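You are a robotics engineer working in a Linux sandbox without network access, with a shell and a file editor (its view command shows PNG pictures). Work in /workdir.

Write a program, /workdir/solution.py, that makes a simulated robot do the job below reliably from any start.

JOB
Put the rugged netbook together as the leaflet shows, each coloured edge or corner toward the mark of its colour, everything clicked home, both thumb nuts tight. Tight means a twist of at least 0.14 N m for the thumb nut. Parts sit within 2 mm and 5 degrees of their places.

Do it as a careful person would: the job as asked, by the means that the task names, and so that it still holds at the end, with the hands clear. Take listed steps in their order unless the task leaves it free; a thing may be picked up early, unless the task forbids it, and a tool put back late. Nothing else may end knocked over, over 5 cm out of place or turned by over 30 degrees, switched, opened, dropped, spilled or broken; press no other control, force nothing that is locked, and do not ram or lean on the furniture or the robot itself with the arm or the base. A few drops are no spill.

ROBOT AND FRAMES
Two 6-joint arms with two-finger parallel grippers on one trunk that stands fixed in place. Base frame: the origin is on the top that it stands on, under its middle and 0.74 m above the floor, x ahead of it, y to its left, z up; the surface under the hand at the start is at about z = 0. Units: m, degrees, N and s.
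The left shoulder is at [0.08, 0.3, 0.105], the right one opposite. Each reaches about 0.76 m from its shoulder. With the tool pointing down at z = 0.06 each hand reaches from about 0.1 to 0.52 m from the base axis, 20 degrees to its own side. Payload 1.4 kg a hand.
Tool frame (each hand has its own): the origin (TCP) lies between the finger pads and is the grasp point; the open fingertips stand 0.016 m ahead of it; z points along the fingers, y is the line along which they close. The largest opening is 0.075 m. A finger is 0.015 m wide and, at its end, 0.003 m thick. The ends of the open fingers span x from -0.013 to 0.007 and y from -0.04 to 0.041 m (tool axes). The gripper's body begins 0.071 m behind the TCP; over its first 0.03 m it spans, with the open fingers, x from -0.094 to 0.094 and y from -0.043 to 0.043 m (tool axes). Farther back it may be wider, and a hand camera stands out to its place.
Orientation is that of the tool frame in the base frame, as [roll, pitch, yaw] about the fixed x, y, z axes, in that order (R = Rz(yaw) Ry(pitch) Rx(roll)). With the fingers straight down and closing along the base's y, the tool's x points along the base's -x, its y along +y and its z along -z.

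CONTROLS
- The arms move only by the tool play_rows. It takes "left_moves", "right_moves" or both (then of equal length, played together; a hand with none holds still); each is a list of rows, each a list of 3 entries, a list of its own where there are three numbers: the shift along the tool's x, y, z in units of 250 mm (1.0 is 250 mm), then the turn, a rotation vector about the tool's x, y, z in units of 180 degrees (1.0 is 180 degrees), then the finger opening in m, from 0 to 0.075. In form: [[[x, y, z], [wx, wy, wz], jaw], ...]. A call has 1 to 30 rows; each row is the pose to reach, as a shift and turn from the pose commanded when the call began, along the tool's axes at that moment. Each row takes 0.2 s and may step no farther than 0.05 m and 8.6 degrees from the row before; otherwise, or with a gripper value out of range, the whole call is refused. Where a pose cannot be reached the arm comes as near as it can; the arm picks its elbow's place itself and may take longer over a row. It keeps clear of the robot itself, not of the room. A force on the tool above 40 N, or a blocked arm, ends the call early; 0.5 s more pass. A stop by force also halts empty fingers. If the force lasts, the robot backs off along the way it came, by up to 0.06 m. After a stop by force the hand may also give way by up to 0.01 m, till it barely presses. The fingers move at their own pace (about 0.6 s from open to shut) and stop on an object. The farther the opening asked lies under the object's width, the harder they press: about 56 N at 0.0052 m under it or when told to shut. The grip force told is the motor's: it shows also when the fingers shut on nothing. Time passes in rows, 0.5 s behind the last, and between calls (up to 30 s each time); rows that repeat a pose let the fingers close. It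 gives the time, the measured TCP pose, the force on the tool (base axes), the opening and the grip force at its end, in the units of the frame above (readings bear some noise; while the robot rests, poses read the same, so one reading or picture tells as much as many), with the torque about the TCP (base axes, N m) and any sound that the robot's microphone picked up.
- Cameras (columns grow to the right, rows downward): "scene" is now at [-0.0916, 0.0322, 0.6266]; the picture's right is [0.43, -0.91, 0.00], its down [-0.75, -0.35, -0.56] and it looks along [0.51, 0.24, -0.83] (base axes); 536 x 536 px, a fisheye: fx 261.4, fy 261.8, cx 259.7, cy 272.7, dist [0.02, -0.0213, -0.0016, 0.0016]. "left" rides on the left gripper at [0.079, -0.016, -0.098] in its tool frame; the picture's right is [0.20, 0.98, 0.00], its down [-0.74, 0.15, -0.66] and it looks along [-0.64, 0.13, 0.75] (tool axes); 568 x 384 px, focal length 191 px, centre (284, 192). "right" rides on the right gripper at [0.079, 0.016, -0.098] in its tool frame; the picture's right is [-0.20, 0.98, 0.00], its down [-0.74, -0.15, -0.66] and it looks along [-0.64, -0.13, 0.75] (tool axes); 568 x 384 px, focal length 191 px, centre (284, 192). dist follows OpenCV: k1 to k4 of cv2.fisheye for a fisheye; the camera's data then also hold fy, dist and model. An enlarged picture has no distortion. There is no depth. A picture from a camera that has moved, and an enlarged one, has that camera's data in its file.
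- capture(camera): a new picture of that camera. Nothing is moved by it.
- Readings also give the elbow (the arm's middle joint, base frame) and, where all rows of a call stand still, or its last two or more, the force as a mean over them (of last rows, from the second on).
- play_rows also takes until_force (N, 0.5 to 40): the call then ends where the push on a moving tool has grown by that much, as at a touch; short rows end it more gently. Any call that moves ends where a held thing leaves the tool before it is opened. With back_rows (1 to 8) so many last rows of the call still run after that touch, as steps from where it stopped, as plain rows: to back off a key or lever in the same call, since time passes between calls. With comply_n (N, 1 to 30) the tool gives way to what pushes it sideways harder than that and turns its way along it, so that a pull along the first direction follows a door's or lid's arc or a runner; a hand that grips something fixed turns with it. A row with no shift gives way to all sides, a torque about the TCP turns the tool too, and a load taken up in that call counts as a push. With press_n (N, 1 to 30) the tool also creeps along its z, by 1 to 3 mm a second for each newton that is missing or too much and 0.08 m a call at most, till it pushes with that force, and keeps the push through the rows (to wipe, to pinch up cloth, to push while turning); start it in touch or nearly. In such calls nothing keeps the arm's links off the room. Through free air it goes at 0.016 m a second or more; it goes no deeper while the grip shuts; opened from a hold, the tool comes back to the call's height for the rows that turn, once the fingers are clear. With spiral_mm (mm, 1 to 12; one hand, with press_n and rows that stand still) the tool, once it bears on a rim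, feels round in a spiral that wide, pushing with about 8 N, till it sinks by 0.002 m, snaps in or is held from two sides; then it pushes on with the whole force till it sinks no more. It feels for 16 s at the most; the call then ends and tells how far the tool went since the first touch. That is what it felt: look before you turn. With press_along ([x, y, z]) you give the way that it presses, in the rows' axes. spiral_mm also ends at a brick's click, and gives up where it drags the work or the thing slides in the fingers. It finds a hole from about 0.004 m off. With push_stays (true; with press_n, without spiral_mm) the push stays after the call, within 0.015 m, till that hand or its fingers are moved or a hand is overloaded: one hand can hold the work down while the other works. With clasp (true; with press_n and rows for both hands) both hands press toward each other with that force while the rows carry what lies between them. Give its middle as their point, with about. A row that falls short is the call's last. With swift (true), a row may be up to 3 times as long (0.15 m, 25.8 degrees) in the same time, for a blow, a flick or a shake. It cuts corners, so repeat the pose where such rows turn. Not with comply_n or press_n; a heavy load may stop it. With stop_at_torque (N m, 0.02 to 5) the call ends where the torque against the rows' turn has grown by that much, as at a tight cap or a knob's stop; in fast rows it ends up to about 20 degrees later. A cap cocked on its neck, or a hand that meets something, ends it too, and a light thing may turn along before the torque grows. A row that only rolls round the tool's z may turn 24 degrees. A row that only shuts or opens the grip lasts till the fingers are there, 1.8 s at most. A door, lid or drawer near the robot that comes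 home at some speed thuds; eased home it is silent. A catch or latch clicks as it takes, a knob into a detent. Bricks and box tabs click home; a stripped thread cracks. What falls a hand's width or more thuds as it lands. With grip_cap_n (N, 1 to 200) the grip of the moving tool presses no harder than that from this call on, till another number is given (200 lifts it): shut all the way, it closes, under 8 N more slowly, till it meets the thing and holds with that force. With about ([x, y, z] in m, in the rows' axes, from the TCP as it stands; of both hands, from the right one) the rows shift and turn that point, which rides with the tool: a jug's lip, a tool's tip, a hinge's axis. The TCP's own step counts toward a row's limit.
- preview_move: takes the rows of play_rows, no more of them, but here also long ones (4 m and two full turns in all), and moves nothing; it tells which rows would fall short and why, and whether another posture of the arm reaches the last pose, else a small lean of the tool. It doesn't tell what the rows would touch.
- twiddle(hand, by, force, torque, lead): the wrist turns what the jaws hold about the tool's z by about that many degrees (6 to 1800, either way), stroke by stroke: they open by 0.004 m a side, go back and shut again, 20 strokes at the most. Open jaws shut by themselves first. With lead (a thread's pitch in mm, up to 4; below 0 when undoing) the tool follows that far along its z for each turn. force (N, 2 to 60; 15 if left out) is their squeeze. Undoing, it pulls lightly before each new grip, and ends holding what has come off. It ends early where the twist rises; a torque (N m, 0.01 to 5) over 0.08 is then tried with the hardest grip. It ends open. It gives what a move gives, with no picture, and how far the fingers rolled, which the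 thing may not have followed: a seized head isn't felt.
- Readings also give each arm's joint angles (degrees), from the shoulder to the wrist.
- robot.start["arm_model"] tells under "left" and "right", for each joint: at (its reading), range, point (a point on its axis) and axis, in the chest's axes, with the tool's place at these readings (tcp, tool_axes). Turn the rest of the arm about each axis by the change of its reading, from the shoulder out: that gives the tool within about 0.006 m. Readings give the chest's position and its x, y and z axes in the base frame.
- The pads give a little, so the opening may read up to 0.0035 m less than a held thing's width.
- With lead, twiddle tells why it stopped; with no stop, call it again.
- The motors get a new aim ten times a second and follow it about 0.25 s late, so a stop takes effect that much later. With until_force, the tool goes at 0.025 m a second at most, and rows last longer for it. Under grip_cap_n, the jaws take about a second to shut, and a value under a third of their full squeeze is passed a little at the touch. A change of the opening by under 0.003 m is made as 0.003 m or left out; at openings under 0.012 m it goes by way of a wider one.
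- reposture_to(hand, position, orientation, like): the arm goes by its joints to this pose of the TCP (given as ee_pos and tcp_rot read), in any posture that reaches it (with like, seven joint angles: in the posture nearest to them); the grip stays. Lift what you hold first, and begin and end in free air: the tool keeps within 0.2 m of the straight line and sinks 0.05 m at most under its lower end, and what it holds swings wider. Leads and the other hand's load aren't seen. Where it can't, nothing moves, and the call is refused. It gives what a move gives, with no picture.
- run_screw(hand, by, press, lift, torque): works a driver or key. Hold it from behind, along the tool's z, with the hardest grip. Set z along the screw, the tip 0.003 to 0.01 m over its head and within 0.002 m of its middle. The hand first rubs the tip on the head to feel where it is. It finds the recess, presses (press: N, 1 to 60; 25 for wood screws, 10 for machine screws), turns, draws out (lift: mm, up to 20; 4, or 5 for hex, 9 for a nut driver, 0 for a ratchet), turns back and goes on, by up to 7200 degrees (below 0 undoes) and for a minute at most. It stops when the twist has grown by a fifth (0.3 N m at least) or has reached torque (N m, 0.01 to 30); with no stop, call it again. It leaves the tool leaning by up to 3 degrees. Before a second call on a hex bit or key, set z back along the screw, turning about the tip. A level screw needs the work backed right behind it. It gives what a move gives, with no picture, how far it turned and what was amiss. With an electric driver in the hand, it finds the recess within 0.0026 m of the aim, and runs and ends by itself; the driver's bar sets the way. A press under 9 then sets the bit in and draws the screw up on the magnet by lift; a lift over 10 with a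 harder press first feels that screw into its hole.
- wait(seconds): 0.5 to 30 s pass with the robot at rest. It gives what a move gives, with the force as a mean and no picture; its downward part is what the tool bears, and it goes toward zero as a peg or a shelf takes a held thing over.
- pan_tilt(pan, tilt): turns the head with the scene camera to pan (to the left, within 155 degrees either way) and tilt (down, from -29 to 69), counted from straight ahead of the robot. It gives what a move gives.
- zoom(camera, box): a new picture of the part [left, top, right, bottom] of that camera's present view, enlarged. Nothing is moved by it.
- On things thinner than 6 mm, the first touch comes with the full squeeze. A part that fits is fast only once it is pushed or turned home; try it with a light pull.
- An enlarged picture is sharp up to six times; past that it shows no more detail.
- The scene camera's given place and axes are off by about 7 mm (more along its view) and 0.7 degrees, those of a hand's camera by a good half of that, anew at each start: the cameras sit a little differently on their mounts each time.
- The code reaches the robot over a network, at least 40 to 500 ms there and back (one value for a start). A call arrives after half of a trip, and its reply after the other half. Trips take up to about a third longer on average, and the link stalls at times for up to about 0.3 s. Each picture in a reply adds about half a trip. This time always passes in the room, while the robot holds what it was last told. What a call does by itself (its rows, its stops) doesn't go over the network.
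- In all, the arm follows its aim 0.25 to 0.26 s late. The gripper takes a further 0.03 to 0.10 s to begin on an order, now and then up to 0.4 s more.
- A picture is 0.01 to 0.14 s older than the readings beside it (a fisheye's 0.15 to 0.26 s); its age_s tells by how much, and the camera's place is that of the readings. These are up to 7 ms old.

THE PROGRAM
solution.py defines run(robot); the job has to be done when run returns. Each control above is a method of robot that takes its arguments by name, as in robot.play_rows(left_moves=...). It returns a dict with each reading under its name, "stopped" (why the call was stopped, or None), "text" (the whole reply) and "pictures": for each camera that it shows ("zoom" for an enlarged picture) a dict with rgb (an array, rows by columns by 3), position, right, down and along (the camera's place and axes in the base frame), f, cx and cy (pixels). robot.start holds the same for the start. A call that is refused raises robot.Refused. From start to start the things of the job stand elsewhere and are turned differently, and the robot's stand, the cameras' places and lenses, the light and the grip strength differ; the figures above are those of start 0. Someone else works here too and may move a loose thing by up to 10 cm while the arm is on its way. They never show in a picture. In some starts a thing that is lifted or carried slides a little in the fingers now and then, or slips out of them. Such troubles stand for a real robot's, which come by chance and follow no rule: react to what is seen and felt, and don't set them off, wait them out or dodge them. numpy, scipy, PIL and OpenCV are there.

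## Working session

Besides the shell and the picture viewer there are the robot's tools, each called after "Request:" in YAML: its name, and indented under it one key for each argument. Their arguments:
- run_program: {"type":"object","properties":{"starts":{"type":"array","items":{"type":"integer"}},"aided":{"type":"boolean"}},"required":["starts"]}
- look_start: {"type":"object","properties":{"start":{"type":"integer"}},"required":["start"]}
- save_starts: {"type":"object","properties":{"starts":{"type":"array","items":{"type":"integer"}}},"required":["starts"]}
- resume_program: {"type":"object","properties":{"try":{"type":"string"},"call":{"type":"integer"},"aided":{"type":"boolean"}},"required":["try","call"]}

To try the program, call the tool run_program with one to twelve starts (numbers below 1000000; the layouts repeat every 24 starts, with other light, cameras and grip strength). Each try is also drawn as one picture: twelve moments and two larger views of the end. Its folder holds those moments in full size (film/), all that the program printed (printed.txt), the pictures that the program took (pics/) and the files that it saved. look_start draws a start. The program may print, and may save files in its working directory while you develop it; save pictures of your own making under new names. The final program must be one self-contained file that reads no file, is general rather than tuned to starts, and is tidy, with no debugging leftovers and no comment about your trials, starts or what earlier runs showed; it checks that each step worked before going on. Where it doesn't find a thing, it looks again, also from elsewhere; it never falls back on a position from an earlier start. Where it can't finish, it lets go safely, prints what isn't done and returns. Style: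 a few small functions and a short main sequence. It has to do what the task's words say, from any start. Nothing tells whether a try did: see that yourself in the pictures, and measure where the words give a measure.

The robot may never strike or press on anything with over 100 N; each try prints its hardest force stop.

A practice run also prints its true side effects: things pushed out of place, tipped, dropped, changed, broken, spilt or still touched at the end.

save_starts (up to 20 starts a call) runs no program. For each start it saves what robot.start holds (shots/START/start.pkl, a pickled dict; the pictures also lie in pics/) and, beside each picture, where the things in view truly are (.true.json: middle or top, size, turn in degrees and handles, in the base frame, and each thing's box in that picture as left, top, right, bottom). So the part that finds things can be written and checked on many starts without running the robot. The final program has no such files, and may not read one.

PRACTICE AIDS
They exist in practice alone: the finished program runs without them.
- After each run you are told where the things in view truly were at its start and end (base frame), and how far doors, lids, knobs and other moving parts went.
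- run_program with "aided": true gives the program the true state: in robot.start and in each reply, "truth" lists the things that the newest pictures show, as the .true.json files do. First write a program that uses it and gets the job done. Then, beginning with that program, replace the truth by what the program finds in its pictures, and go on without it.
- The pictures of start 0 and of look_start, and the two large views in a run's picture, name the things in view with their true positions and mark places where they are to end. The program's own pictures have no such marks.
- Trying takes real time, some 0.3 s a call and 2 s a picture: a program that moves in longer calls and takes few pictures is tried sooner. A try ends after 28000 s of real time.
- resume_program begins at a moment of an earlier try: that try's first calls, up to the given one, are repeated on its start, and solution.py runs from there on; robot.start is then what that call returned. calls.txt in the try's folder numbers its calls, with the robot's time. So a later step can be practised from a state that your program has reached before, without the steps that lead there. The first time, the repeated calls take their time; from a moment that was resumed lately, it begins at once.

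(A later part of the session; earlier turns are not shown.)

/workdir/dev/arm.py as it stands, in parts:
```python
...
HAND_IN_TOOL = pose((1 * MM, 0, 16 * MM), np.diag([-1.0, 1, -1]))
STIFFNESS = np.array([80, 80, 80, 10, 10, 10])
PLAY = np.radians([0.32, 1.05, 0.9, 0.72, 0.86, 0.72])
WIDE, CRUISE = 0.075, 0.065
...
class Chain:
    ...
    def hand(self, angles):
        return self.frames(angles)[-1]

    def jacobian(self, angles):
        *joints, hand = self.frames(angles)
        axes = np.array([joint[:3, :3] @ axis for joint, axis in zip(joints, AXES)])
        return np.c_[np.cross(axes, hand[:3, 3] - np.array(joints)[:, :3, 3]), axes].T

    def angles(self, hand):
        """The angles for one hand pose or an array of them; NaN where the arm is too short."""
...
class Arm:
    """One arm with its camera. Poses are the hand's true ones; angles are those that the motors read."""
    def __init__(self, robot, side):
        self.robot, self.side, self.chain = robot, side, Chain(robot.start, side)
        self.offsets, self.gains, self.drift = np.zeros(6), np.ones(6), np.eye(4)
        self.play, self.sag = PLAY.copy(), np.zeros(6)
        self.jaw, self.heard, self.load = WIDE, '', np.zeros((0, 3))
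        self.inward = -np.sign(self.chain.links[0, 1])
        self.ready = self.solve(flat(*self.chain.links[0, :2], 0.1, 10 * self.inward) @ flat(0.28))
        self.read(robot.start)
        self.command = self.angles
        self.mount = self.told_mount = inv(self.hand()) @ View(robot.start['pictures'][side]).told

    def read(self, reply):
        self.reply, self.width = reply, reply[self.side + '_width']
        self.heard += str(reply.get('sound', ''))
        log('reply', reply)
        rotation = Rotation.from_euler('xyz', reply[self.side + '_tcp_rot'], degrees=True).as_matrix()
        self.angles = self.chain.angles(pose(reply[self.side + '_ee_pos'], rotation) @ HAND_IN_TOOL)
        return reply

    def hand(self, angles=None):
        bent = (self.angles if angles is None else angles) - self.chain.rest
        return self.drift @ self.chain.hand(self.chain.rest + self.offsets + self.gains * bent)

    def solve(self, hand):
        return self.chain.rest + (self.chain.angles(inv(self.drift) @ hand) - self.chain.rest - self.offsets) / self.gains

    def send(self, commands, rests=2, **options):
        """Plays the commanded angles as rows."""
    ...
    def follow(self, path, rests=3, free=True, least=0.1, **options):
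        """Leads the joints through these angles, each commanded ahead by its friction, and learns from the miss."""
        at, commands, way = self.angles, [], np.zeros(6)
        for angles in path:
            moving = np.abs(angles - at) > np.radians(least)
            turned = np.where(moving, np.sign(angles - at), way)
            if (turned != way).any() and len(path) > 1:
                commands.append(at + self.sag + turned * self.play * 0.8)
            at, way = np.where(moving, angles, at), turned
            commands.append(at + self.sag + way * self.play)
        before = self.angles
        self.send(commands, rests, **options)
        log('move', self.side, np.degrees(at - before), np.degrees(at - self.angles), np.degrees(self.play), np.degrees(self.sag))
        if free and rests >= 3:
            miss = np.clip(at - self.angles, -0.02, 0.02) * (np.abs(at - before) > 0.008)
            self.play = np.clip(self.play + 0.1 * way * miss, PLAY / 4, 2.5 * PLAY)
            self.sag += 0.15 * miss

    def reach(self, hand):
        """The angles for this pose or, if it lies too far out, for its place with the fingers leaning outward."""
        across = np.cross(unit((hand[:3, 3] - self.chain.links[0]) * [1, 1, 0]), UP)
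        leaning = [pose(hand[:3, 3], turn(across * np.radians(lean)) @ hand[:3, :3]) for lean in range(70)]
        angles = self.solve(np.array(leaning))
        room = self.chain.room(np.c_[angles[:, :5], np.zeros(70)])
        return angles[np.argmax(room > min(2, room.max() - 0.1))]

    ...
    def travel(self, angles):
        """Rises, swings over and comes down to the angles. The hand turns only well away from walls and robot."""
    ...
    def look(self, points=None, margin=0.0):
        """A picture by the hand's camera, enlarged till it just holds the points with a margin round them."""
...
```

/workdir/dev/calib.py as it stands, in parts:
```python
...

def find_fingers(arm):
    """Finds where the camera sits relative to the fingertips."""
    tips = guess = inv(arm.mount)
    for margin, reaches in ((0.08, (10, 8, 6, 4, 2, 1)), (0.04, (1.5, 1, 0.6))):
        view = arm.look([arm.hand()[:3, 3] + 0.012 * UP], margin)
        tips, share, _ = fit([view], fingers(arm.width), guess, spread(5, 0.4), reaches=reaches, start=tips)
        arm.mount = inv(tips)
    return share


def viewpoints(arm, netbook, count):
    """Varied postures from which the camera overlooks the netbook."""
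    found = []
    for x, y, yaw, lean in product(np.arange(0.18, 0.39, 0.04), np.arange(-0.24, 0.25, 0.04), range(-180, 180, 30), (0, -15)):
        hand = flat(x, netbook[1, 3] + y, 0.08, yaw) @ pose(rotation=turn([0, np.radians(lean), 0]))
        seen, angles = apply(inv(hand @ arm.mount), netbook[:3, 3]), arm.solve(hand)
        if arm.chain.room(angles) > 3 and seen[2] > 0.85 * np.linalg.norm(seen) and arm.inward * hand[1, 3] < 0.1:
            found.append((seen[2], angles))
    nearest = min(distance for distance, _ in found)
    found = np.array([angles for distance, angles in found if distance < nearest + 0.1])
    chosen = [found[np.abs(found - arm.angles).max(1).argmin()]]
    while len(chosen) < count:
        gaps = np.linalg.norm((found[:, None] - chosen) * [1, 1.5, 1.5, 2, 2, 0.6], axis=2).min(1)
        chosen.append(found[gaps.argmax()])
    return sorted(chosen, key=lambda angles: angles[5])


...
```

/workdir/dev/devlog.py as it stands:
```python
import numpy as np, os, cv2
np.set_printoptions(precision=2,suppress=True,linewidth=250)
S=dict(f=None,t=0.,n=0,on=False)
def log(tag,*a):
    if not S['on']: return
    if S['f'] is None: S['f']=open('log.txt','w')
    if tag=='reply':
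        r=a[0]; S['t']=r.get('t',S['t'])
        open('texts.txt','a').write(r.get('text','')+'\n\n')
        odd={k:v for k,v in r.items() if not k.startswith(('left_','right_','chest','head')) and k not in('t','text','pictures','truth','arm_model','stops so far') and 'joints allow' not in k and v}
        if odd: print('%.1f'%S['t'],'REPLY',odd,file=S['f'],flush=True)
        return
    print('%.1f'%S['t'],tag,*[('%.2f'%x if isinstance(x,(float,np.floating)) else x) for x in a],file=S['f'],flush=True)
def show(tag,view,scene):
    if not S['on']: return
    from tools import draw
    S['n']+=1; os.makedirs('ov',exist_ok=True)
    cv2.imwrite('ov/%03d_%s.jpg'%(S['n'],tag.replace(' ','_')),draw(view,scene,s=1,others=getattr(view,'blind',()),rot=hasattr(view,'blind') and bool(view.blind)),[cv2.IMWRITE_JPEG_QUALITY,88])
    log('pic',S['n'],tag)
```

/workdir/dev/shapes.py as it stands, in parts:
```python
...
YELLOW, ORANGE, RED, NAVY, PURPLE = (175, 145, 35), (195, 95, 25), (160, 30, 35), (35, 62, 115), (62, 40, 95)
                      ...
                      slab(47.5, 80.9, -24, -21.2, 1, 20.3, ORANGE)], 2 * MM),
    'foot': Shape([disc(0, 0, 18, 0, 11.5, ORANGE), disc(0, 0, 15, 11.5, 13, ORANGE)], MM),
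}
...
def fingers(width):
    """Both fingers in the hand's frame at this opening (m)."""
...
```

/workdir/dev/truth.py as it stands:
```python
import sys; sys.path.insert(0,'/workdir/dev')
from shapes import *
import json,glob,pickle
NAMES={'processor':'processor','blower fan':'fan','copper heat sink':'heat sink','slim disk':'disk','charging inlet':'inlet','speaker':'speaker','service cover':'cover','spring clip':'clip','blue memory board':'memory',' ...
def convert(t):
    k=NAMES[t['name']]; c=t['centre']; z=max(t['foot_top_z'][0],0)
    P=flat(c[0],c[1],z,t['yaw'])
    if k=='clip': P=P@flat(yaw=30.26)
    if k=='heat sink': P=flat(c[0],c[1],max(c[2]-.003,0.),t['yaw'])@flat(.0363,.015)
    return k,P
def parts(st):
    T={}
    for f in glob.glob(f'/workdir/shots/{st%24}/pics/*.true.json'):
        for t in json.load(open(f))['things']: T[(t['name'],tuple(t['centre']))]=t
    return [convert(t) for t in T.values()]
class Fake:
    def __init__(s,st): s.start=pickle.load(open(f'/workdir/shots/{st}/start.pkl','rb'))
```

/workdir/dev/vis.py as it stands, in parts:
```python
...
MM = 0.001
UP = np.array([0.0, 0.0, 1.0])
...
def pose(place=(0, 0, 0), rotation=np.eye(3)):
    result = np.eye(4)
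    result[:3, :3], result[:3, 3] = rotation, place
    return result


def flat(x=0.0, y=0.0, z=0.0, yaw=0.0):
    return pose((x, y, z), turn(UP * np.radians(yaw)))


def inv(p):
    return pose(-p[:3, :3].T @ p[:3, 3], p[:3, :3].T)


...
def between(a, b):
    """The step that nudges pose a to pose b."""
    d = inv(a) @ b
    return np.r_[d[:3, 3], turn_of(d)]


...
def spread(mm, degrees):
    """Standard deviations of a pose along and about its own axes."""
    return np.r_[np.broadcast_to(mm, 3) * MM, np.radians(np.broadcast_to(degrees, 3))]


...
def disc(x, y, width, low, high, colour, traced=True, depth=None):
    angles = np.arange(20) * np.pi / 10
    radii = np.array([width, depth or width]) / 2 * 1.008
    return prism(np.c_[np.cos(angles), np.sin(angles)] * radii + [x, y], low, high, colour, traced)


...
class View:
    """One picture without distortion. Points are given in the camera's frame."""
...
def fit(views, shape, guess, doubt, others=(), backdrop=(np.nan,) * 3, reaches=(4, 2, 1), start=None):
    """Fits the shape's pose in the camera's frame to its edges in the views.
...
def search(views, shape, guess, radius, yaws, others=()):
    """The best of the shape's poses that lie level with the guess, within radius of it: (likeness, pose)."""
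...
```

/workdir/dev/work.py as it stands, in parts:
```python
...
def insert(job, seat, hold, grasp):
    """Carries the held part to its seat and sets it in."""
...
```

View /workdir/tmp/m0.png

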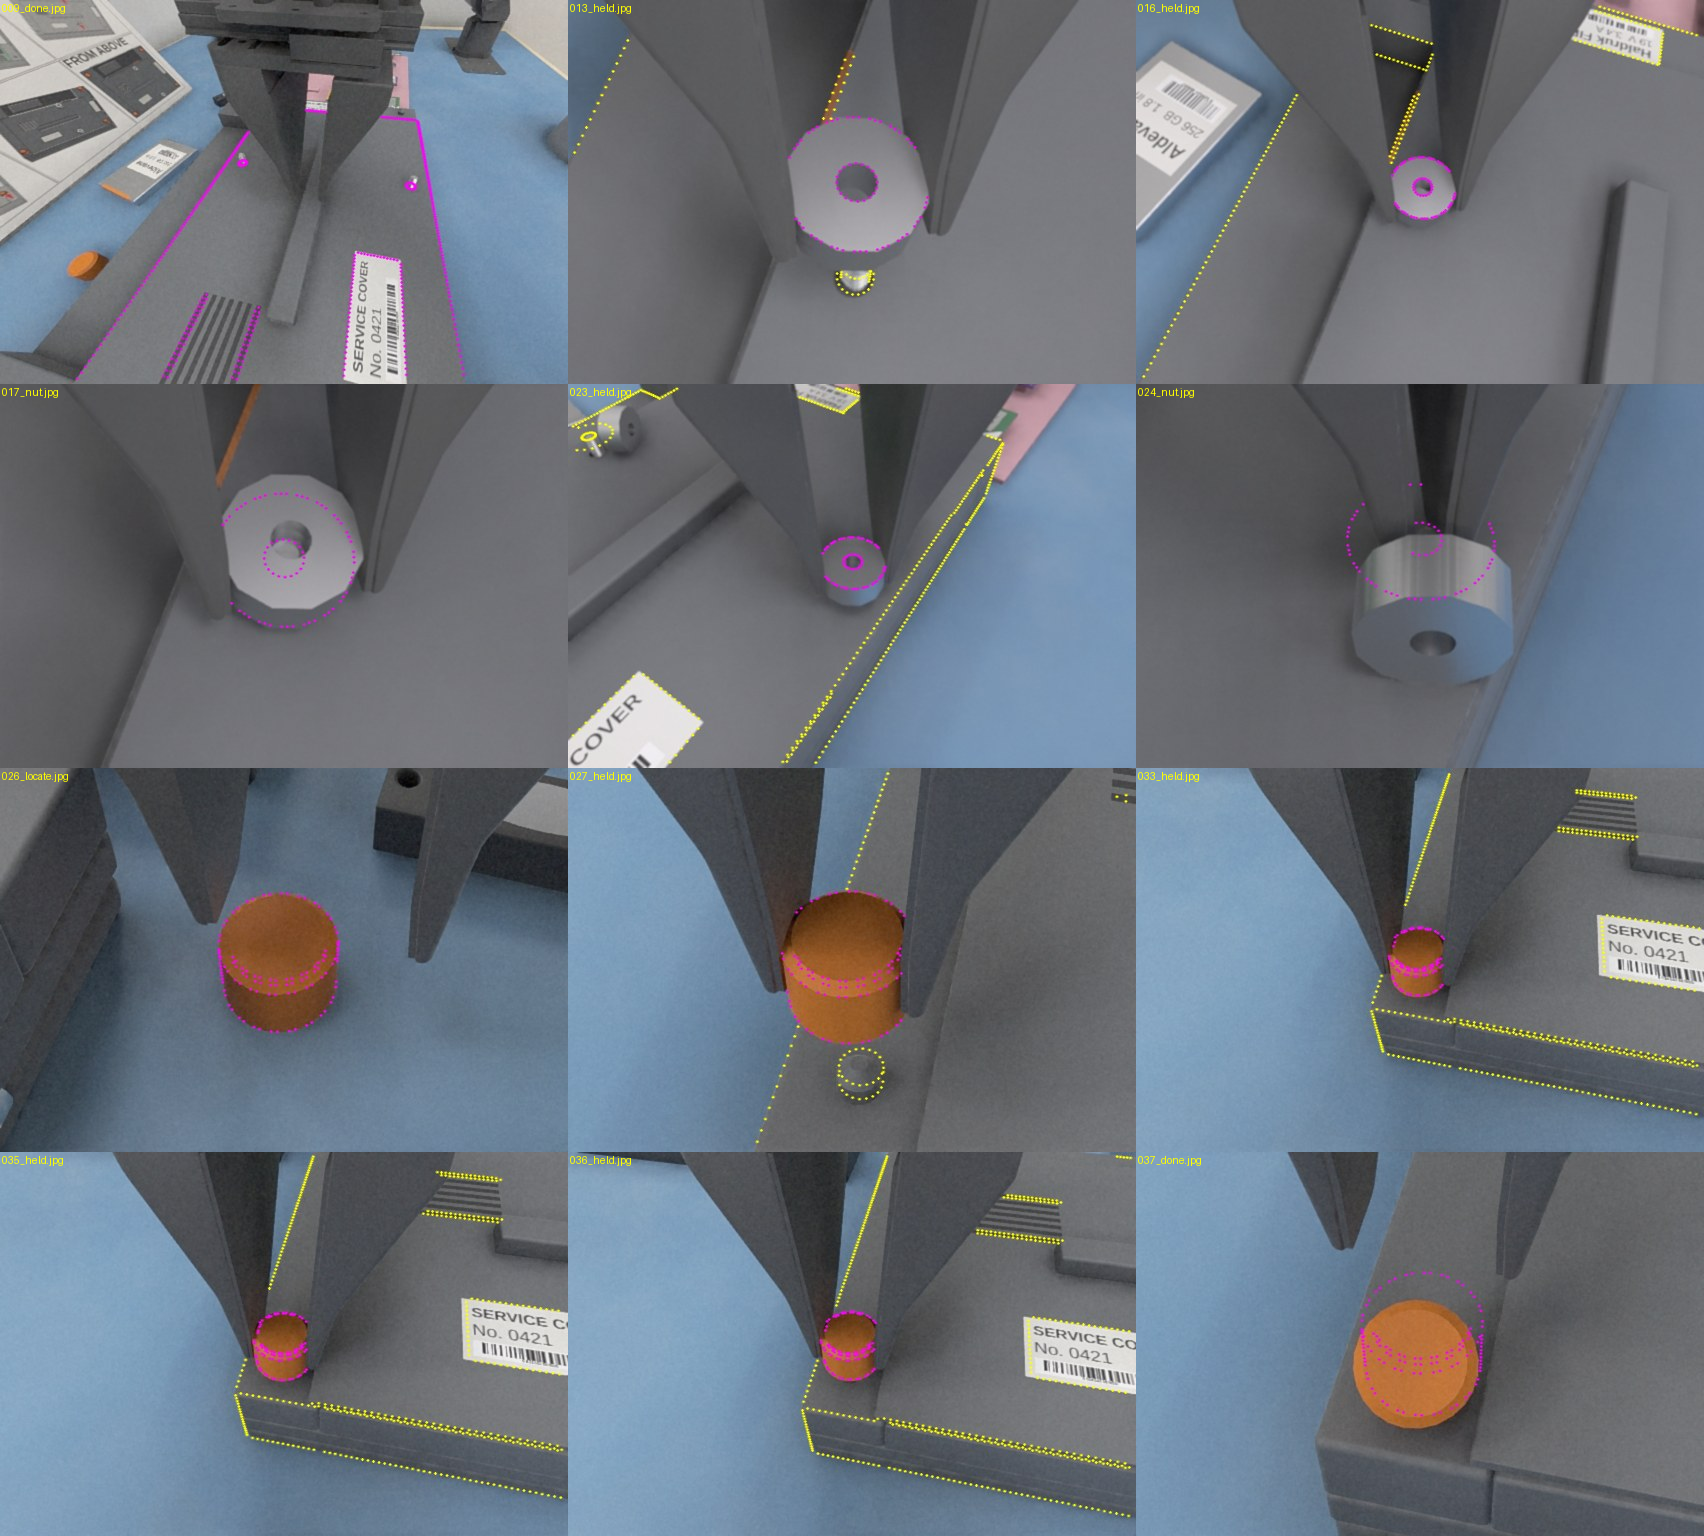

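```bash
cd /workdir; cat > dev/exp4.py <<'E'
import sys; sys.path.insert(0,'/workdir/dev')
from arm import *
import devlog,os,pickle
def run(robot):
    st=int(os.getcwd().split('start')[-1]); A=Arm(robot,'left' if st%2 else 'right'); rng=np.random.default_rng(st)
    r,yaw={1:(.3,0),2:(.3,70),3:(.2,-60),4:(.42,20)}[st]
    base=A.solve(flat(*A.chain.links[0,:2],.085,20*A.inward)@flat(r,0,0,yaw)); A.travel(base); out=[]
    P=PLAY; d=np.radians
    S={'now':lambda t,w:[t+w*P],
       'back':lambda t,w:[t-P-d(.7)]*2+[t+P],
       'backslow':lambda t,w:[t-P-d(.7)]*2+[t+P-d(.6),t+P-d(.3),t+P-d(.1),t+P],
       'dith1':lambda t,w:[t+P*a*(-1)**k for k,a in enumerate([2.6,2.3,2,1.7,1.4,1.1,.8])]+[t],
       'dith2':lambda t,w:[t+P*a*(-1)**k for k,a in enumerate([1.6,1.45,1.3,1.15,1,.85]) for _ in (0,1)]+[t]}
    for k in range(12):
        for name,f in S.items():
            t=base+d(rng.normal(0,.35,6)); a0=A.angles; t0=A.reply['t']
            A.send(f(t,np.sign(t-a0)),rests=3); a1=A.angles
            A.send([A.angles],rests=1); out.append((name,t,a0,a1,A.angles,A.reply['t']-t0))
    pickle.dump((base,out),open('fr.pkl','wb'))
E
cp dev/exp4.py solution.py
cat > dev/an015.py <<'E'
import sys; sys.path.insert(0,'/workdir/dev')
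from arm import *
import truth,re
np.set_printoptions(precision=1,suppress=True,linewidth=200)
for st in (3,5,18):
    R=truth.Fake(st); txt=open(f'/workdir/runs/015_start{st}/texts.txt').read().split('\n\n')
    for t in txt:
        for side in ('left','right'):
            m=re.search(side+r'_ft_force: (\[.*?\])',t)
            if m and eval(m.group(1))[2]>20 or (m and 'blocked' in t and side in t.split('stopped:')[-1][:60]):
                A=Arm(R,side); g=lambda k:eval(re.search(side+'_'+k+r': (\[.*?\])',t).group(1))
                a=A.chain.angles(pose(g('ee_pos'),Rotation.from_euler('xyz',g('tcp_rot'),degrees=True).as_matrix())@HAND_IN_TOOL)
                load=A.chain.jacobian(a)[2]*-31/STIFFNESS+PLAY*[0,1,0,0,0,0]
                b=between(A.chain.hand(a),A.chain.hand(a+load))
                print(st,side,m.group(1),np.degrees(load),round(np.linalg.norm(b[:3])*1e3),round(np.degrees(np.linalg.norm(b[3:]))),'BLOCKED' if 'blocked' in t else '')
E
python dev/an015.py
```

```text
3 left [-1.2, -0.8, 27.9] [ 0.   6.3  4.2 -8.1  3.  -0.3] 48 4 
3 left [-1.5, 0.0, 26.8] [ 0.   7.4  4.9 -3.2 -5.7  0. ] 66 11 
3 left [-0.3, -0.6, -0.7] [ 0.   6.8  9.6 45.6  0.  -0. ] 264 62 BLOCKED
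3 left [-0.3, 0.1, -0.7] [ 0.   6.8  9.6 45.6  0.  -0. ] 264 62 BLOCKED
5 left [-2.1, 0.5, 25.8] [ 0.   4.6  5.6  1.7  7.7 -0.3] 66 14 
5 right [1.4, 1.0, 32.0] [ 0.  10.8  5.4 -1.7  0.1 -0.5] 109 14 
5 left [-2.0, -0.1, 27.1] [ 0.   7.9  4.7 -5.3  6.3 -0.3] 70 10 
18 left [-2.7, 2.2, 26.8] [ 0.   6.6  4.6 -5.7 -6.   0. ] 56 8 
18 left [0.2, 0.9, 25.9] [ 0.   4.2  4.3 -9.1  0.1  0.3] 34 1 
```

Request:
run_program:
  starts: [1,2,3,4]

```text
start 1: the program ran to its end; ended at 249 s after 121 calls; force stops 0; side effects: none; picture: runs/016_start1/film.png
truly, at the start (base frame, m): processor middle [0.231, -0.007, 0.014], turned -2.0 degrees; blower fan middle [0.438, 0.353, 0.006], turned -165.0 degrees; copper heat sink middle [0.461, -0.166, 0.005], turned -173.0 degrees; slim disk middle [0.445, 0.236, 0.005], turned -1.0 degrees; charging inlet middle [0.415, 0.134, 0.006], turned 32.0 degrees; speaker middle [0.494, -0.053, 0.006], turned -147.0 degrees; speaker middle [0.439, 0.075, 0.006], turned 102.0 degrees; service cover middle [0.096, 0.549, 0.006], turned -132.0 degrees; spring clip middle [0.24, -0.193, 0.014], turned -32.0 degrees; blue memory board middle [0.297, -0.03, 0.014], turned -92.0 degrees; blue memory board middle [0.294, -0.135, 0.014], turned -92.0 degrees; wireless card middle [0.229, -0.077, 0.014], turned -92.0 degrees; coin cell middle [0.227, -0.137, 0.014], turned -92.0 degrees; thumb nut middle [0.215, -0.322, 0.005], turned -86.0 degrees; thumb nut middle [0.299, -0.301, 0.005], turned 121.0 degrees; netbook battery middle [0.384, 0.547, 0.01], turned -90.0 degrees
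truly, at the end (base frame, m): processor middle [0.231, -0.007, 0.014], turned -2.0 degrees; blower fan middle [0.438, 0.353, 0.006], turned -165.0 degrees; copper heat sink middle [0.461, -0.166, 0.005], turned -173.0 degrees; slim disk middle [0.445, 0.236, 0.005], turned -1.0 degrees; charging inlet middle [0.415, 0.134, 0.006], turned 32.0 degrees; speaker middle [0.494, -0.053, 0.006], turned -147.0 degrees; speaker middle [0.439, 0.075, 0.006], turned 102.0 degrees; service cover middle [0.096, 0.549, 0.006], turned -132.0 degrees; spring clip middle [0.24, -0.193, 0.014], turned -32.0 degrees; blue memory board middle [0.297, -0.03, 0.014], turned -92.0 degrees; blue memory board middle [0.294, -0.135, 0.014], turned -92.0 degrees; wireless card middle [0.229, -0.077, 0.014], turned -92.0 degrees; coin cell middle [0.227, -0.137, 0.014], turned -92.0 degrees; thumb nut middle [0.215, -0.322, 0.005], turned -86.0 degrees; thumb nut middle [0.299, -0.301, 0.005], turned 121.0 degrees; netbook battery middle [0.384, 0.547, 0.01], turned -90.0 degrees

start 2: the program ran to its end; ended at 262 s after 122 calls; force stops 0; side effects: none; picture: runs/016_start2/film.png
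truly, at the start (base frame, m): processor middle [0.108, -0.031, 0.014], turned 7.0 degrees; blower fan middle [0.607, 0.513, 0.006], turned 122.0 degrees; copper heat sink middle [0.353, -0.241, 0.007], turned -67.0 degrees; slim disk middle [0.433, 0.262, 0.005], turned 82.0 degrees; charging inlet middle [0.315, 0.408, 0.006], turned -127.0 degrees; speaker middle [0.363, -0.038, 0.006], turned 63.0 degrees; speaker middle [0.502, -0.077, 0.006], turned 17.0 degrees; service cover middle [0.123, 0.504, 0.006], turned 5.0 degrees; spring clip middle [0.146, -0.213, 0.014], turned -23.0 degrees; blue memory board middle [0.177, -0.043, 0.014], turned -83.0 degrees; blue memory board middle [0.19, -0.147, 0.014], turned -83.0 degrees; wireless card middle [0.117, -0.101, 0.014], turned -83.0 degrees; coin cell middle [0.124, -0.16, 0.014], turned -83.0 degrees; thumb nut middle [0.176, -0.305, 0.005], turned 59.0 degrees; thumb nut middle [0.403, 0.164, 0.005], turned -167.0 degrees; netbook battery middle [0.381, 0.496, 0.01], turned -89.0 degrees
truly, at the end (base frame, m): processor middle [0.108, -0.031, 0.014], turned 7.0 degrees; blower fan middle [0.607, 0.513, 0.006], turned 122.0 degrees; copper heat sink middle [0.353, -0.241, 0.007], turned -67.0 degrees; slim disk middle [0.433, 0.262, 0.005], turned 82.0 degrees; charging inlet middle [0.315, 0.408, 0.006], turned -127.0 degrees; speaker middle [0.363, -0.038, 0.006], turned 63.0 degrees; speaker middle [0.502, -0.077, 0.006], turned 17.0 degrees; service cover middle [0.123, 0.504, 0.006], turned 5.0 degrees; spring clip middle [0.146, -0.213, 0.014], turned -23.0 degrees; blue memory board middle [0.177, -0.043, 0.014], turned -83.0 degrees; blue memory board middle [0.19, -0.147, 0.014], turned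 -83.0 degrees; wireless card middle [0.117, -0.101, 0.014], turned -83.0 degrees; coin cell middle [0.124, -0.16, 0.014], turned -83.0 degrees; thumb nut middle [0.176, -0.305, 0.005], turned 59.0 degrees; thumb nut middle [0.403, 0.164, 0.005], turned -167.0 degrees; netbook battery middle [0.381, 0.496, 0.01], turned -89.0 degrees

start 3: the program ran to its end; ended at 243 s after 122 calls; force stops 0; side effects: none; picture: runs/016_start3/film.png
truly, at the start (base frame, m): processor middle [0.216, -0.066, 0.014], turned 4.0 degrees; blower fan middle [0.477, 0.242, 0.006], turned -1.0 degrees; copper heat sink middle [0.491, -0.322, 0.003], turned 94.0 degrees; slim disk middle [0.093, 0.135, 0.005], turned -62.0 degrees; charging inlet middle [0.477, 0.138, 0.006], turned 176.0 degrees; speaker middle [0.472, -0.022, 0.006], turned -165.0 degrees; speaker middle [0.588, -0.085, 0.006], turned 114.0 degrees; service cover middle [0.203, 0.516, 0.006], turned 62.0 degrees; spring clip middle [0.242, -0.249, 0.014], turned -27.0 degrees; blue memory board middle [0.284, -0.081, 0.014], turned -86.0 degrees; blue memory board middle [0.29, -0.186, 0.014], turned -86.0 degrees; wireless card middle [0.22, -0.136, 0.014], turned -86.0 degrees; coin cell middle [0.224, -0.195, 0.014], turned -86.0 degrees; thumb nut middle [0.198, -0.329, 0.005], turned -55.0 degrees; thumb nut middle [0.567, -0.217, 0.005], turned 173.0 degrees; netbook battery middle [0.422, 0.427, 0.01], turned 110.0 degrees
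truly, at the end (base frame, m): processor middle [0.216, -0.066, 0.014], turned 4.0 degrees; blower fan middle [0.477, 0.242, 0.006], turned -1.0 degrees; copper heat sink middle [0.491, -0.322, 0.003], turned 94.0 degrees; slim disk middle [0.093, 0.135, 0.005], turned -62.0 degrees; charging inlet middle [0.477, 0.138, 0.006], turned 176.0 degrees; speaker middle [0.472, -0.022, 0.006], turned -165.0 degrees; speaker middle [0.588, -0.085, 0.006], turned 114.0 degrees; service cover middle [0.203, 0.516, 0.006], turned 62.0 degrees; spring clip middle [0.242, -0.249, 0.014], turned -27.0 degrees; blue memory board middle [0.284, -0.081, 0.014], turned -86.0 degrees; blue memory board middle [0.29, -0.186, 0.014], turned -86.0 degrees; wireless card middle [0.22, -0.136, 0.014], turned -86.0 degrees; coin cell middle [0.224, -0.195, 0.014], turned -86.0 degrees; thumb nut middle [0.198, -0.329, 0.005], turned -55.0 degrees; thumb nut middle [0.567, -0.217, 0.005], turned 173.0 degrees; netbook battery middle [0.422, 0.427, 0.01], turned 110.0 degrees

start 4: the program ran to its end; ended at 249 s after 121 calls; force stops 0; side effects: none; picture: runs/016_start4/film.png
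truly, at the start (base frame, m): processor middle [0.245, -0.161, 0.014], turned 2.0 degrees; blower fan middle [0.682, 0.312, 0.006], turned -2.0 degrees; copper heat sink middle [0.542, -0.376, 0.003], turned -24.0 degrees; slim disk middle [0.49, 0.111, 0.005], turned 7.0 degrees; charging inlet middle [0.412, 0.233, 0.006], turned 70.0 degrees; speaker middle [0.555, -0.256, 0.006], turned 176.0 degrees; speaker middle [0.125, -0.021, 0.006], turned -54.0 degrees; service cover middle [0.244, 0.459, 0.006], turned 82.0 degrees; spring clip middle [0.266, -0.346, 0.014], turned -28.0 degrees; blue memory board middle [0.313, -0.179, 0.014], turned -88.0 degrees; blue memory board middle [0.316, -0.284, 0.014], turned -88.0 degrees; wireless card middle [0.247, -0.231, 0.014], turned -88.0 degrees; coin cell middle [0.249, -0.291, 0.014], turned -88.0 degrees; thumb nut middle [0.545, -0.395, 0.005], turned 23.0 degrees; thumb nut middle [0.381, -0.419, 0.005], turned -93.0 degrees; netbook battery middle [0.533, 0.512, 0.01], turned 86.0 degrees
truly, at the end (base frame, m): processor middle [0.245, -0.161, 0.014], turned 2.0 degrees; blower fan middle [0.682, 0.312, 0.006], turned -2.0 degrees; copper heat sink middle [0.542, -0.376, 0.003], turned -24.0 degrees; slim disk middle [0.49, 0.111, 0.005], turned 7.0 degrees; charging inlet middle [0.412, 0.233, 0.006], turned 70.0 degrees; speaker middle [0.555, -0.256, 0.006], turned 176.0 degrees; speaker middle [0.125, -0.021, 0.006], turned -54.0 degrees; service cover middle [0.244, 0.459, 0.006], turned 82.0 degrees; blue memory board middle [0.313, -0.179, 0.014], turned -88.0 degrees; blue memory board middle [0.316, -0.284, 0.014], turned -88.0 degrees; wireless card middle [0.247, -0.231, 0.014], turned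 -88.0 degrees; coin cell middle [0.249, -0.291, 0.014], turned -88.0 degrees; netbook battery middle [0.533, 0.512, 0.01], turned 86.0 degrees; rubber foot middle [0.425, 0.3, 0.007], turned -158.0 degrees; rubber foot middle [0.466, 0.344, 0.007], turned 123.0 degrees; rubber foot middle [0.485, 0.206, 0.007], turned -98.0 degrees
```

```bash
cd /workdir; cat > dev/an016.py <<'E'
import pickle,numpy as np
np.set_printoptions(precision=2,suppress=True,linewidth=200)
for st in (1,2,3,4):
    base,out=pickle.load(open(f'/workdir/runs/016_start{st}/fr.pkl','rb')); print('start',st)
    for name in dict.fromkeys(o[0] for o in out):
        E=np.degrees([o[3]-o[1] for o in out if o[0]==name]); C=np.degrees([o[4]-o[3] for o in out if o[0]==name])
        print('%9s'%name,'mean',E.mean(0),'sd',E.std(0),'creep',np.sqrt((C**2).mean(0)),'t %.1f'%np.mean([o[5] for o in out if o[0]==name]))
E
python dev/an016.py
```

```text
start 1
      now mean [-0.06  0.12  0.04  0.1   0.01  0.05] sd [0.12 0.13 0.13 0.15 0.15 0.17] creep [0.1  0.06 0.13 0.09 0.12 0.07] t 2.7
     back mean [-0.13  0.06  0.13 -0.05 -0.03  0.12] sd [0.14 0.12 0.26 0.18 0.09 0.07] creep [0.14 0.07 0.1  0.09 0.1  0.04] t 3.3
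 backslow mean [-0.12  0.1   0.17  0.02 -0.01  0.1 ] sd [0.09 0.17 0.25 0.1  0.11 0.12] creep [0.12 0.06 0.1  0.09 0.1  0.05] t 3.7
    dith1 mean [-0.1   0.21  0.11  0.16  0.04  0.05] sd [0.06 0.16 0.25 0.09 0.08 0.09] creep [0.06 0.04 0.04 0.06 0.03 0.04] t 5.2
    dith2 mean [-0.09  0.11  0.03  0.1  -0.05 -0.01] sd [0.11 0.14 0.17 0.12 0.07 0.09] creep [0.06 0.04 0.04 0.05 0.03 0.06] t 5.5
start 2
      now mean [-0.04  0.16  0.16  0.01  0.24  0.01] sd [0.11 0.12 0.16 0.15 0.22 0.11] creep [0.07 0.08 0.06 0.11 0.09 0.04] t 2.8
     back mean [-0.08  0.08  0.2  -0.03  0.34 -0.02] sd [0.09 0.11 0.19 0.14 0.11 0.12] creep [0.09 0.07 0.06 0.13 0.12 0.08] t 3.4
 backslow mean [-0.1   0.07  0.27 -0.09  0.35 -0.  ] sd [0.1  0.12 0.14 0.11 0.1  0.11] creep [0.09 0.07 0.07 0.14 0.11 0.08] t 3.9
    dith1 mean [-0.03  0.17  0.25  0.05  0.07  0.02] sd [0.07 0.13 0.17 0.11 0.08 0.08] creep [0.04 0.05 0.05 0.06 0.04 0.06] t 5.4
    dith2 mean [-0.04  0.14  0.28  0.01  0.03 -0.01] sd [0.07 0.11 0.1  0.13 0.07 0.11] creep [0.03 0.04 0.04 0.04 0.02 0.04] t 5.7
start 3
      now mean [-0.01  0.11  0.16  0.08 -0.    0.2 ] sd [0.21 0.32 0.26 0.15 0.24 0.17] creep [0.12 0.07 0.05 0.13 0.1  0.08] t 2.5
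     back mean [-0.1   0.39  0.08  0.01  0.17 -0.07] sd [0.15 0.21 0.24 0.2  0.11 0.21] creep [0.18 0.05 0.08 0.11 0.05 0.07] t 3.2
 backslow mean [-0.16  0.32  0.18  0.02  0.18 -0.03] sd [0.18 0.13 0.16 0.11 0.05 0.15] creep [0.16 0.07 0.05 0.11 0.05 0.06] t 3.5
    dith1 mean [-0.12  0.21  0.11  0.17 -0.03  0.1 ] sd [0.17 0.16 0.18 0.13 0.06 0.14] creep [0.07 0.03 0.04 0.04 0.02 0.04] t 5.0
    dith2 mean [-0.1   0.04  0.24  0.04 -0.12  0.12] sd [0.12 0.19 0.16 0.14 0.08 0.15] creep [0.08 0.04 0.02 0.04 0.06 0.06] t 5.4
start 4
      now mean [ 0.02  0.17  0.26 -3.29  0.07  0.08] sd [0.14 0.43 0.5  0.32 0.19 0.17] creep [0.09 0.12 0.3  0.09 0.14 0.06] t 2.9
     back mean [-0.03  0.14  0.72 -2.99  0.1   0.12] sd [0.12 0.26 0.74 0.27 0.14 0.18] creep [0.1  0.15 0.34 0.15 0.1  0.06] t 3.3
 backslow mean [-0.03  0.11  0.41 -3.13  0.09 -0.01] sd [0.06 0.23 0.47 0.44 0.08 0.1 ] creep [0.09 0.08 0.14 0.1  0.08 0.05] t 3.9
    dith1 mean [-0.    0.32  0.17 -3.17  0.1   0.02] sd [0.07 0.2  0.42 0.26 0.07 0.09] creep [0.05 0.1  0.17 0.13 0.04 0.05] t 4.9
    dith2 mean [-0.01  0.32  0.31 -3.03  0.03 -0.05] sd [0.12 0.28 0.64 0.33 0.07 0.09] creep [0.04 0.1  0.14 0.12 0.03 0.04] t 5.3
```

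```bash
cd /workdir
python - <<'E'
import re
p='/workdir/dev/arm.py'; s=open(p).read()
old=s[s.index("        before = self.angles\n        self.send(commands, rests, **options)"):s.index("    def reach(self, hand):")]
new='''        before, easing = self.angles, free and rests >= 3
        self.send(commands + commands[-1:] * (rests - easing) + [at + self.sag] * easing, 0, **options)
        log('move', self.side, np.degrees(at - before), np.degrees(at - self.angles), np.degrees(self.play), np.degrees(self.sag))
        if easing:
            miss = np.clip(at - self.angles, -0.02, 0.02) * (np.abs(at - before) > 0.004)
            self.play = np.clip(self.play + 0.12 * way * miss, PLAY / 4, 2.5 * PLAY)
            self.sag += 0.15 * miss

'''
s=s.replace(old,new)
s=s.replace("        self.heard += str(reply.get('sound', ''))\n","").replace("self.jaw, self.heard, self.load = WIDE, '', np.zeros((0, 3))","self.jaw, self.load = WIDE, np.zeros((0, 3))")
open(p,'w').write(s)
p='/workdir/dev/calib.py'; s=open(p).read()
old=s[s.index("def find_fingers"):s.index("def viewpoints")]
new='''def find_fingers(arm):
    """Finds where the camera sits relative to the fingertips; returns the share of their edges that were seen."""
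    shape, guess, doubt = fingers(arm.width), inv(arm.told_mount), spread(5, 0.4)
    view, fits = arm.look([arm.hand()[:3, 3] + 0.012 * UP], 0.06), []
    for shift in sorted(product((0, -6 * MM, 6 * MM), repeat=3), key=np.linalg.norm):
        fits.append(fit([view], shape, guess, doubt, reaches=(6, 4, 3, 2, 1), start=guess @ pose(shift)))
        if fits[-1][1] > 0.9:
            break
    arm.mount = inv(max(fits, key=lambda found: found[1])[0])
    view = arm.look([arm.hand()[:3, 3] + 0.012 * UP], 0.04)
    tips, share, _ = fit([view], shape, guess, doubt, reaches=(1.5, 1, 0.6), start=inv(arm.mount))
    arm.mount = inv(tips)
    return share


'''
s=s.replace(old,new); open(p,'w').write(s)
p='/workdir/dev/shapes.py'; s=open(p).read()
s=s.replace("disc(0, 0, 15, 11.5, 13, ORANGE)]","disc(0, 0, 15, 11.5, 13, ORANGE, False)]"); open(p,'w').write(s)
E
cat > dev/t_fing.py <<'E'
import sys,time; sys.path.insert(0,'/workdir/dev')
from calib import *
from tools import *
import truth
np.set_printoptions(precision=1,suppress=True)
# multi-start finger fit on the wide start pictures of all saved starts
for st in range(20):
    R=truth.Fake(st); row=[]
    for side in ('left','right'):
        A=Arm(R,side); v=View(R.start['pictures'][side]); guess=inv(A.mount); fits=[]; t=time.time()
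        for shift in sorted(product((0,-6*MM,6*MM),repeat=3),key=np.linalg.norm):
            fits.append(fit([v],fingers(A.width),guess,spread(5,.4),reaches=(6,4,3,2,1),start=guess@pose(shift)))
            if fits[-1][1]>.9: break
        b=max(fits,key=lambda f:f[1]); row.append('%d %.2f %s %.1fs'%(len(fits),b[1],between(guess,b[0])[:3]*1e3,time.time()-t))
    print(st,*row,sep=' | ')
E
python dev/t_fing.py; cat dev/t_net.py dev/t_top.py dev/t_plan.py dev/stitch.py
```

```text
0 | 27 0.59 [-3.4  3.3  9. ] 0.8s | 27 0.53 [-0.9 -4.2  1.4] 0.7s
1 | 27 0.52 [10.2  5.8 -0.7] 0.8s | 27 0.55 [-0.2  0.8  0.8] 0.8s
2 | 27 0.53 [8.7 0.3 1.7] 0.9s | 27 0.53 [-6.5  4.6  1.7] 0.8s
3 | 27 0.51 [  7.7   5.2 -11.3] 0.7s | 27 0.56 [0.9 1.5 3.6] 0.8s
4 | 27 0.53 [-2.5  2.6  7.4] 0.7s | 27 0.50 [-4.3  2.4  8.6] 0.7s
5 | 27 0.48 [-1.1 -6.   9.4] 0.7s | 27 0.52 [ 1.1 -0.1  5.7] 0.7s
6 | 27 0.42 [-1.8  3.1  3.2] 0.7s | 27 0.53 [3.5 2.7 2.4] 0.7s
7 | 27 0.50 [1.9 0.9 4.6] 0.7s | 27 0.57 [ 3.1 -2.8 -0.5] 0.7s
8 | 27 0.52 [-1.5 -1.1  3.6] 0.9s | 27 0.54 [ 0.5 -0.   7.5] 0.9s
9 | 27 0.51 [ 2.5 -2.9  2.3] 0.7s | 27 0.55 [ 2.3 -3.8  6.4] 0.7s
10 | 27 0.61 [2.3 5.6 1.9] 0.7s | 27 0.54 [ 0.9  5.1 -5.3] 0.7s
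11 | 27 0.60 [ 6.2 -2.1 -3.8] 0.7s | 27 0.50 [ 4.1 -7.2  3.5] 0.7s
12 | 27 0.52 [ 4.9  3.4 -3.5] 0.7s | 27 0.52 [1.9 1.  1.6] 0.7s
13 | 27 0.52 [ 3.   2.2 -0.6] 0.7s | 27 0.52 [-0.3  0.1  6.3] 0.7s
14 | 27 0.54 [ 5.4  1.2 -3.3] 0.8s | 27 0.61 [-3.6  2.   4.7] 0.8s
15 | 27 0.52 [ 5.   4.1 -0.1] 0.9s | 27 0.51 [-0.   0.9  5.1] 0.8s
16 | 27 0.59 [1.1 1.7 0.1] 0.8s | 27 0.51 [1.1 2.8 3.3] 0.8s
17 | 27 0.54 [-0.6 -1.3 -1.4] 0.8s | 27 0.51 [ 0.8 -2.   7.6] 0.8s
18 | 27 0.60 [-1.6  6.3  1.4] 1.1s | 27 0.51 [ 0.1 -3.   4.3] 1.1s
19 | 27 0.55 [ 3.6 -1.4  1.5] 1.1s | 27 0.58 [ 3.4  0.2 -2. ] 0.8s
from truth import *
from arm import *
np.set_printoptions(precision=3,suppress=True,linewidth=200)
out={}
for st in range(20):
    p=Fake(st).start['pictures']['scene']
    K=np.array([[p['f'],0,p['cx']-.5],[0,p['fy'],p['cy']-.5],[0,0,1]]); K2=np.array([[500,0,499.5],[0,500,499.5],[0,0,1.]])
    m=cv2.fisheye.initUndistortRectifyMap(K,np.array(p['dist']),np.eye(3),K2,(1000,1000),cv2.CV_32FC1)
    v=View({**p,'rgb':cv2.remap(p['rgb'],*m,cv2.INTER_CUBIC),'f':500,'cx':500,'cy':500})
    sc,g=search([v],NETBOOK,inv(v.told)@flat(.29,.12,.0206,-90),.16,range(-12,13,2)); N=v.told@g; out[st]=N
    P=dict(parts(st)); 
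    print(st,'%.2f'%sc,N[:2,3],round(yaw_of(N)),'cpu',P['processor'][:2,3],round(yaw_of(P['processor'])),*[(k[:4],np.round(apply(inv(P['processor']),Q[:3,3])[:2]*1e3).tolist(),round(yaw_of(inv(P['processor'])@Q))) for k,Q in parts(st) if k in('memory','clip','wireless card','coin cell') and st<3])
pickle.dump(out,open('/workdir/tmp/nets.pkl','wb'))
print(np.degrees(Arm(Fake(0),'left').chain.limits))
from truth import *
from stitch import gam
ims=[]
for st in range(20):
    p=Fake(st).start['pictures']['scene']
    x,y=np.meshgrid(np.arange(.95,-.15,-.004),np.arange(.85,-.75,-.004),indexing='ij')
    P=np.stack([x,y,0*x],-1).reshape(-1,3)-p['position']; C=P@np.array([p['right'],p['down'],p['along']]).T
    K=np.array([[p['f'],0,p['cx']-.5],[0,p['fy'],p['cy']-.5],[0,0,1]])
    uv=cv2.fisheye.projectPoints(C[None],np.zeros(3),np.zeros(3),K,np.array(p['dist']))[0].reshape(*x.shape,2).astype(np.float32)
    im=gam(cv2.remap(p['rgb'],uv,None,cv2.INTER_LINEAR),1.3)[:,:,::-1].copy()
    for yy in (-.5,0,.5): cv2.line(im,(int((.85-yy)/.004),0),(int((.85-yy)/.004),400),(0,255,255),1)
    for xx in (0,.5): cv2.line(im,(0,int((.95-xx)/.004)),(400,int((.95-xx)/.004)),(0,255,255),1)
    cv2.putText(im,str(st),(3,20),0,.7,(0,0,255),2); ims.append(im)
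cv2.imwrite('/workdir/tmp/m0.png',np.vstack([np.hstack(ims[i:i+4]) for i in range(0,20,4)]))
from truth import *
from plan import *
import time
nets=pickle.load(open('/workdir/tmp/nets.pkl','rb'))
for st in map(int,sys.argv[1:]):
    arms=[Arm(Fake(st),s) for s in('left','right')]; N=nets[st]; loose=parts(st); fixed=[(BENCH,np.eye(4)),(NETBOOK,N)]; line=[]; t=time.time()
    for seat in SEATS:
        ends=holds(arms,seat.kind,N@seat.place,fixed,3*MM,lift=2*MM)
        c=[i for i,(k,P) in enumerate(loose) if k==seat.kind]
        tag=seat.kind[:4]
        if c:
            k,P=loose.pop(c[0]); starts=holds(arms,k,P,fixed+[(SHAPES[a],b) for a,b in loose],8*MM)
            pr=easiest(starts,ends); lean=lambda h:round(np.degrees(np.arccos(min(1,h.hand[2,2]))))
            if pr: line.append(f'{tag}:{pr[0].arm.side[0]}{lean(pr[1])}')
            else: line.append(f'{tag}:**{"".join(sorted({a[0] for a,_ in starts}))}>{"".join(sorted({a[0] for a,_ in ends}))}')
        elif not ends: line.append(tag+':NOEND')
        fixed.append((SHAPES[seat.kind],N@seat.place))
    print(st,' '.join(line),'%.0fs'%(time.time()-t))
import glob,json,cv2,numpy as np,pickle,sys
def load(f):
    d=json.load(open(f[:-4]+'.json')); d={k:(np.array(v) if isinstance(v,list) else v) for k,v in d.items()}
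    d['rgb']=cv2.imread(f)[:,:,::-1].copy(); return d
def views(run,z=4):
    fs=sorted(glob.glob(f'{run}/pics/*.png')); out=[]
    for f in fs:
        if '/000_' in f: continue
        p=load(f)
        if 'zoom' not in f:
            v=dict(p); v['f']=p['f']*z; v['cx']=p['cx']*z; v['cy']=p['cy']*z; v['name']=f
            v['rgb']=cv2.resize(p['rgb'],None,fx=z,fy=z,interpolation=cv2.INTER_CUBIC); v['valid']=np.zeros(v['rgb'].shape[:2],bool); out.append(v)
        else:
            v=out[-1]; s=v['f']/p['f']
            M=np.array([[s,0,v['cx']-s*p['cx']+(s-1)/2],[0,s,v['cy']-s*p['cy']+(s-1)/2]])
            sz=v['rgb'].shape[1::-1]
            w=cv2.warpAffine(p['rgb'],M,sz,flags=cv2.INTER_CUBIC,borderMode=cv2.BORDER_REPLICATE); m=cv2.warpAffine(np.ones(p['rgb'].shape[:2],np.uint8),M,sz,flags=cv2.INTER_NEAREST)>0
            v['rgb'][m]=w[m]; v['valid']|=m
    return out
def gam(i,g=1.5): return (255*(i/255.)**(1/g)).astype(np.uint8)
```

```bash
cd /workdir; cat > dev/t_fing.py <<'E'
import sys,time; sys.path.insert(0,'/workdir/dev')
from calib import *
from tools import *
import truth
np.set_printoptions(precision=1,suppress=True)
for run in ['012_start6','013_start3','014_start3','015_start1','015_start3','015_start5','015_start18']:
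    st=int(run.split('start')[-1]); R=truth.Fake(st); fs=sorted(f for f in glob.glob(f'runs/{run}/pics/*.png') if '/000_' not in f)[:4]
    row=[]
    for side,f in zip(('left','left','right','right'),fs):
        A=Arm(R,side); v=View(load(f)); guess=inv(A.mount); fits=[]
        for shift in sorted(product((0,-6*MM,6*MM),repeat=3),key=np.linalg.norm):
            fits.append(fit([v],fingers(A.width),guess,spread(5,.4),reaches=(6,4,3,2,1,.6),start=guess@pose(shift)))
        b=max(fits,key=lambda f:f[1]); row.append('f%d %d/27 %.2f %s'%(v.f,sum(f[1]>b[1]-.05 for f in fits),b[1],between(guess,b[0])[:3]*1e3))
    print(run,*row,sep=' | ')
E
python dev/t_fing.py
```

```text
012_start6 | f920 5/27 0.42 [5.2 3.4 2.3] | f958 10/27 0.38 [-2.4  4.9 -2.8] | f1072 1/27 0.58 [ 0.  -3.1 -0.5] | f1100 3/27 0.39 [-0.3 -1.   0.3]
013_start3 | f286 10/27 0.53 [-2.2 -2.   4.7] | f573 15/27 0.96 [-2.2 -1.9  4.3] | f286 8/27 0.56 [0.9 1.4 3.5] | f573 22/27 0.98 [1.  1.5 3.5]
014_start3 | f286 10/27 0.53 [-2.2 -2.   4.7] | f573 15/27 0.96 [-2.2 -1.9  4.3] | f286 8/27 0.56 [0.9 1.4 3.5] | f573 22/27 0.98 [1.  1.5 3.5]
015_start1 | f303 2/27 0.52 [11.4  6.7 -4.6] | f618 5/27 0.91 [11.4  6.6 -4.8] | f308 8/27 0.55 [-0.3  0.8  0.4] | f596 25/27 0.98 [-0.3  0.8  0.4]
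015_start3 | f309 14/27 0.57 [-2.2 -2.   4.5] | f595 16/27 0.96 [-2.2 -2.   4.3] | f309 15/27 0.61 [1.  1.5 3.5] | f609 21/27 0.98 [1.  1.5 3.5]
015_start5 | f306 8/27 0.61 [-1.2 -6.1  9.1] | f573 12/27 0.90 [-1.2 -6.   8.8] | f308 15/27 0.62 [ 1.1 -0.1  5.6] | f600 25/27 0.98 [ 1.  -0.1  5.6]
015_start18 | f308 9/27 0.63 [-1.6  6.3  1.1] | f612 10/27 0.98 [-1.6  6.2  1.2] | f309 16/27 0.60 [ 0.2 -3.   3.8] | f608 19/27 0.98 [ 0.2 -3.   3.8]
```

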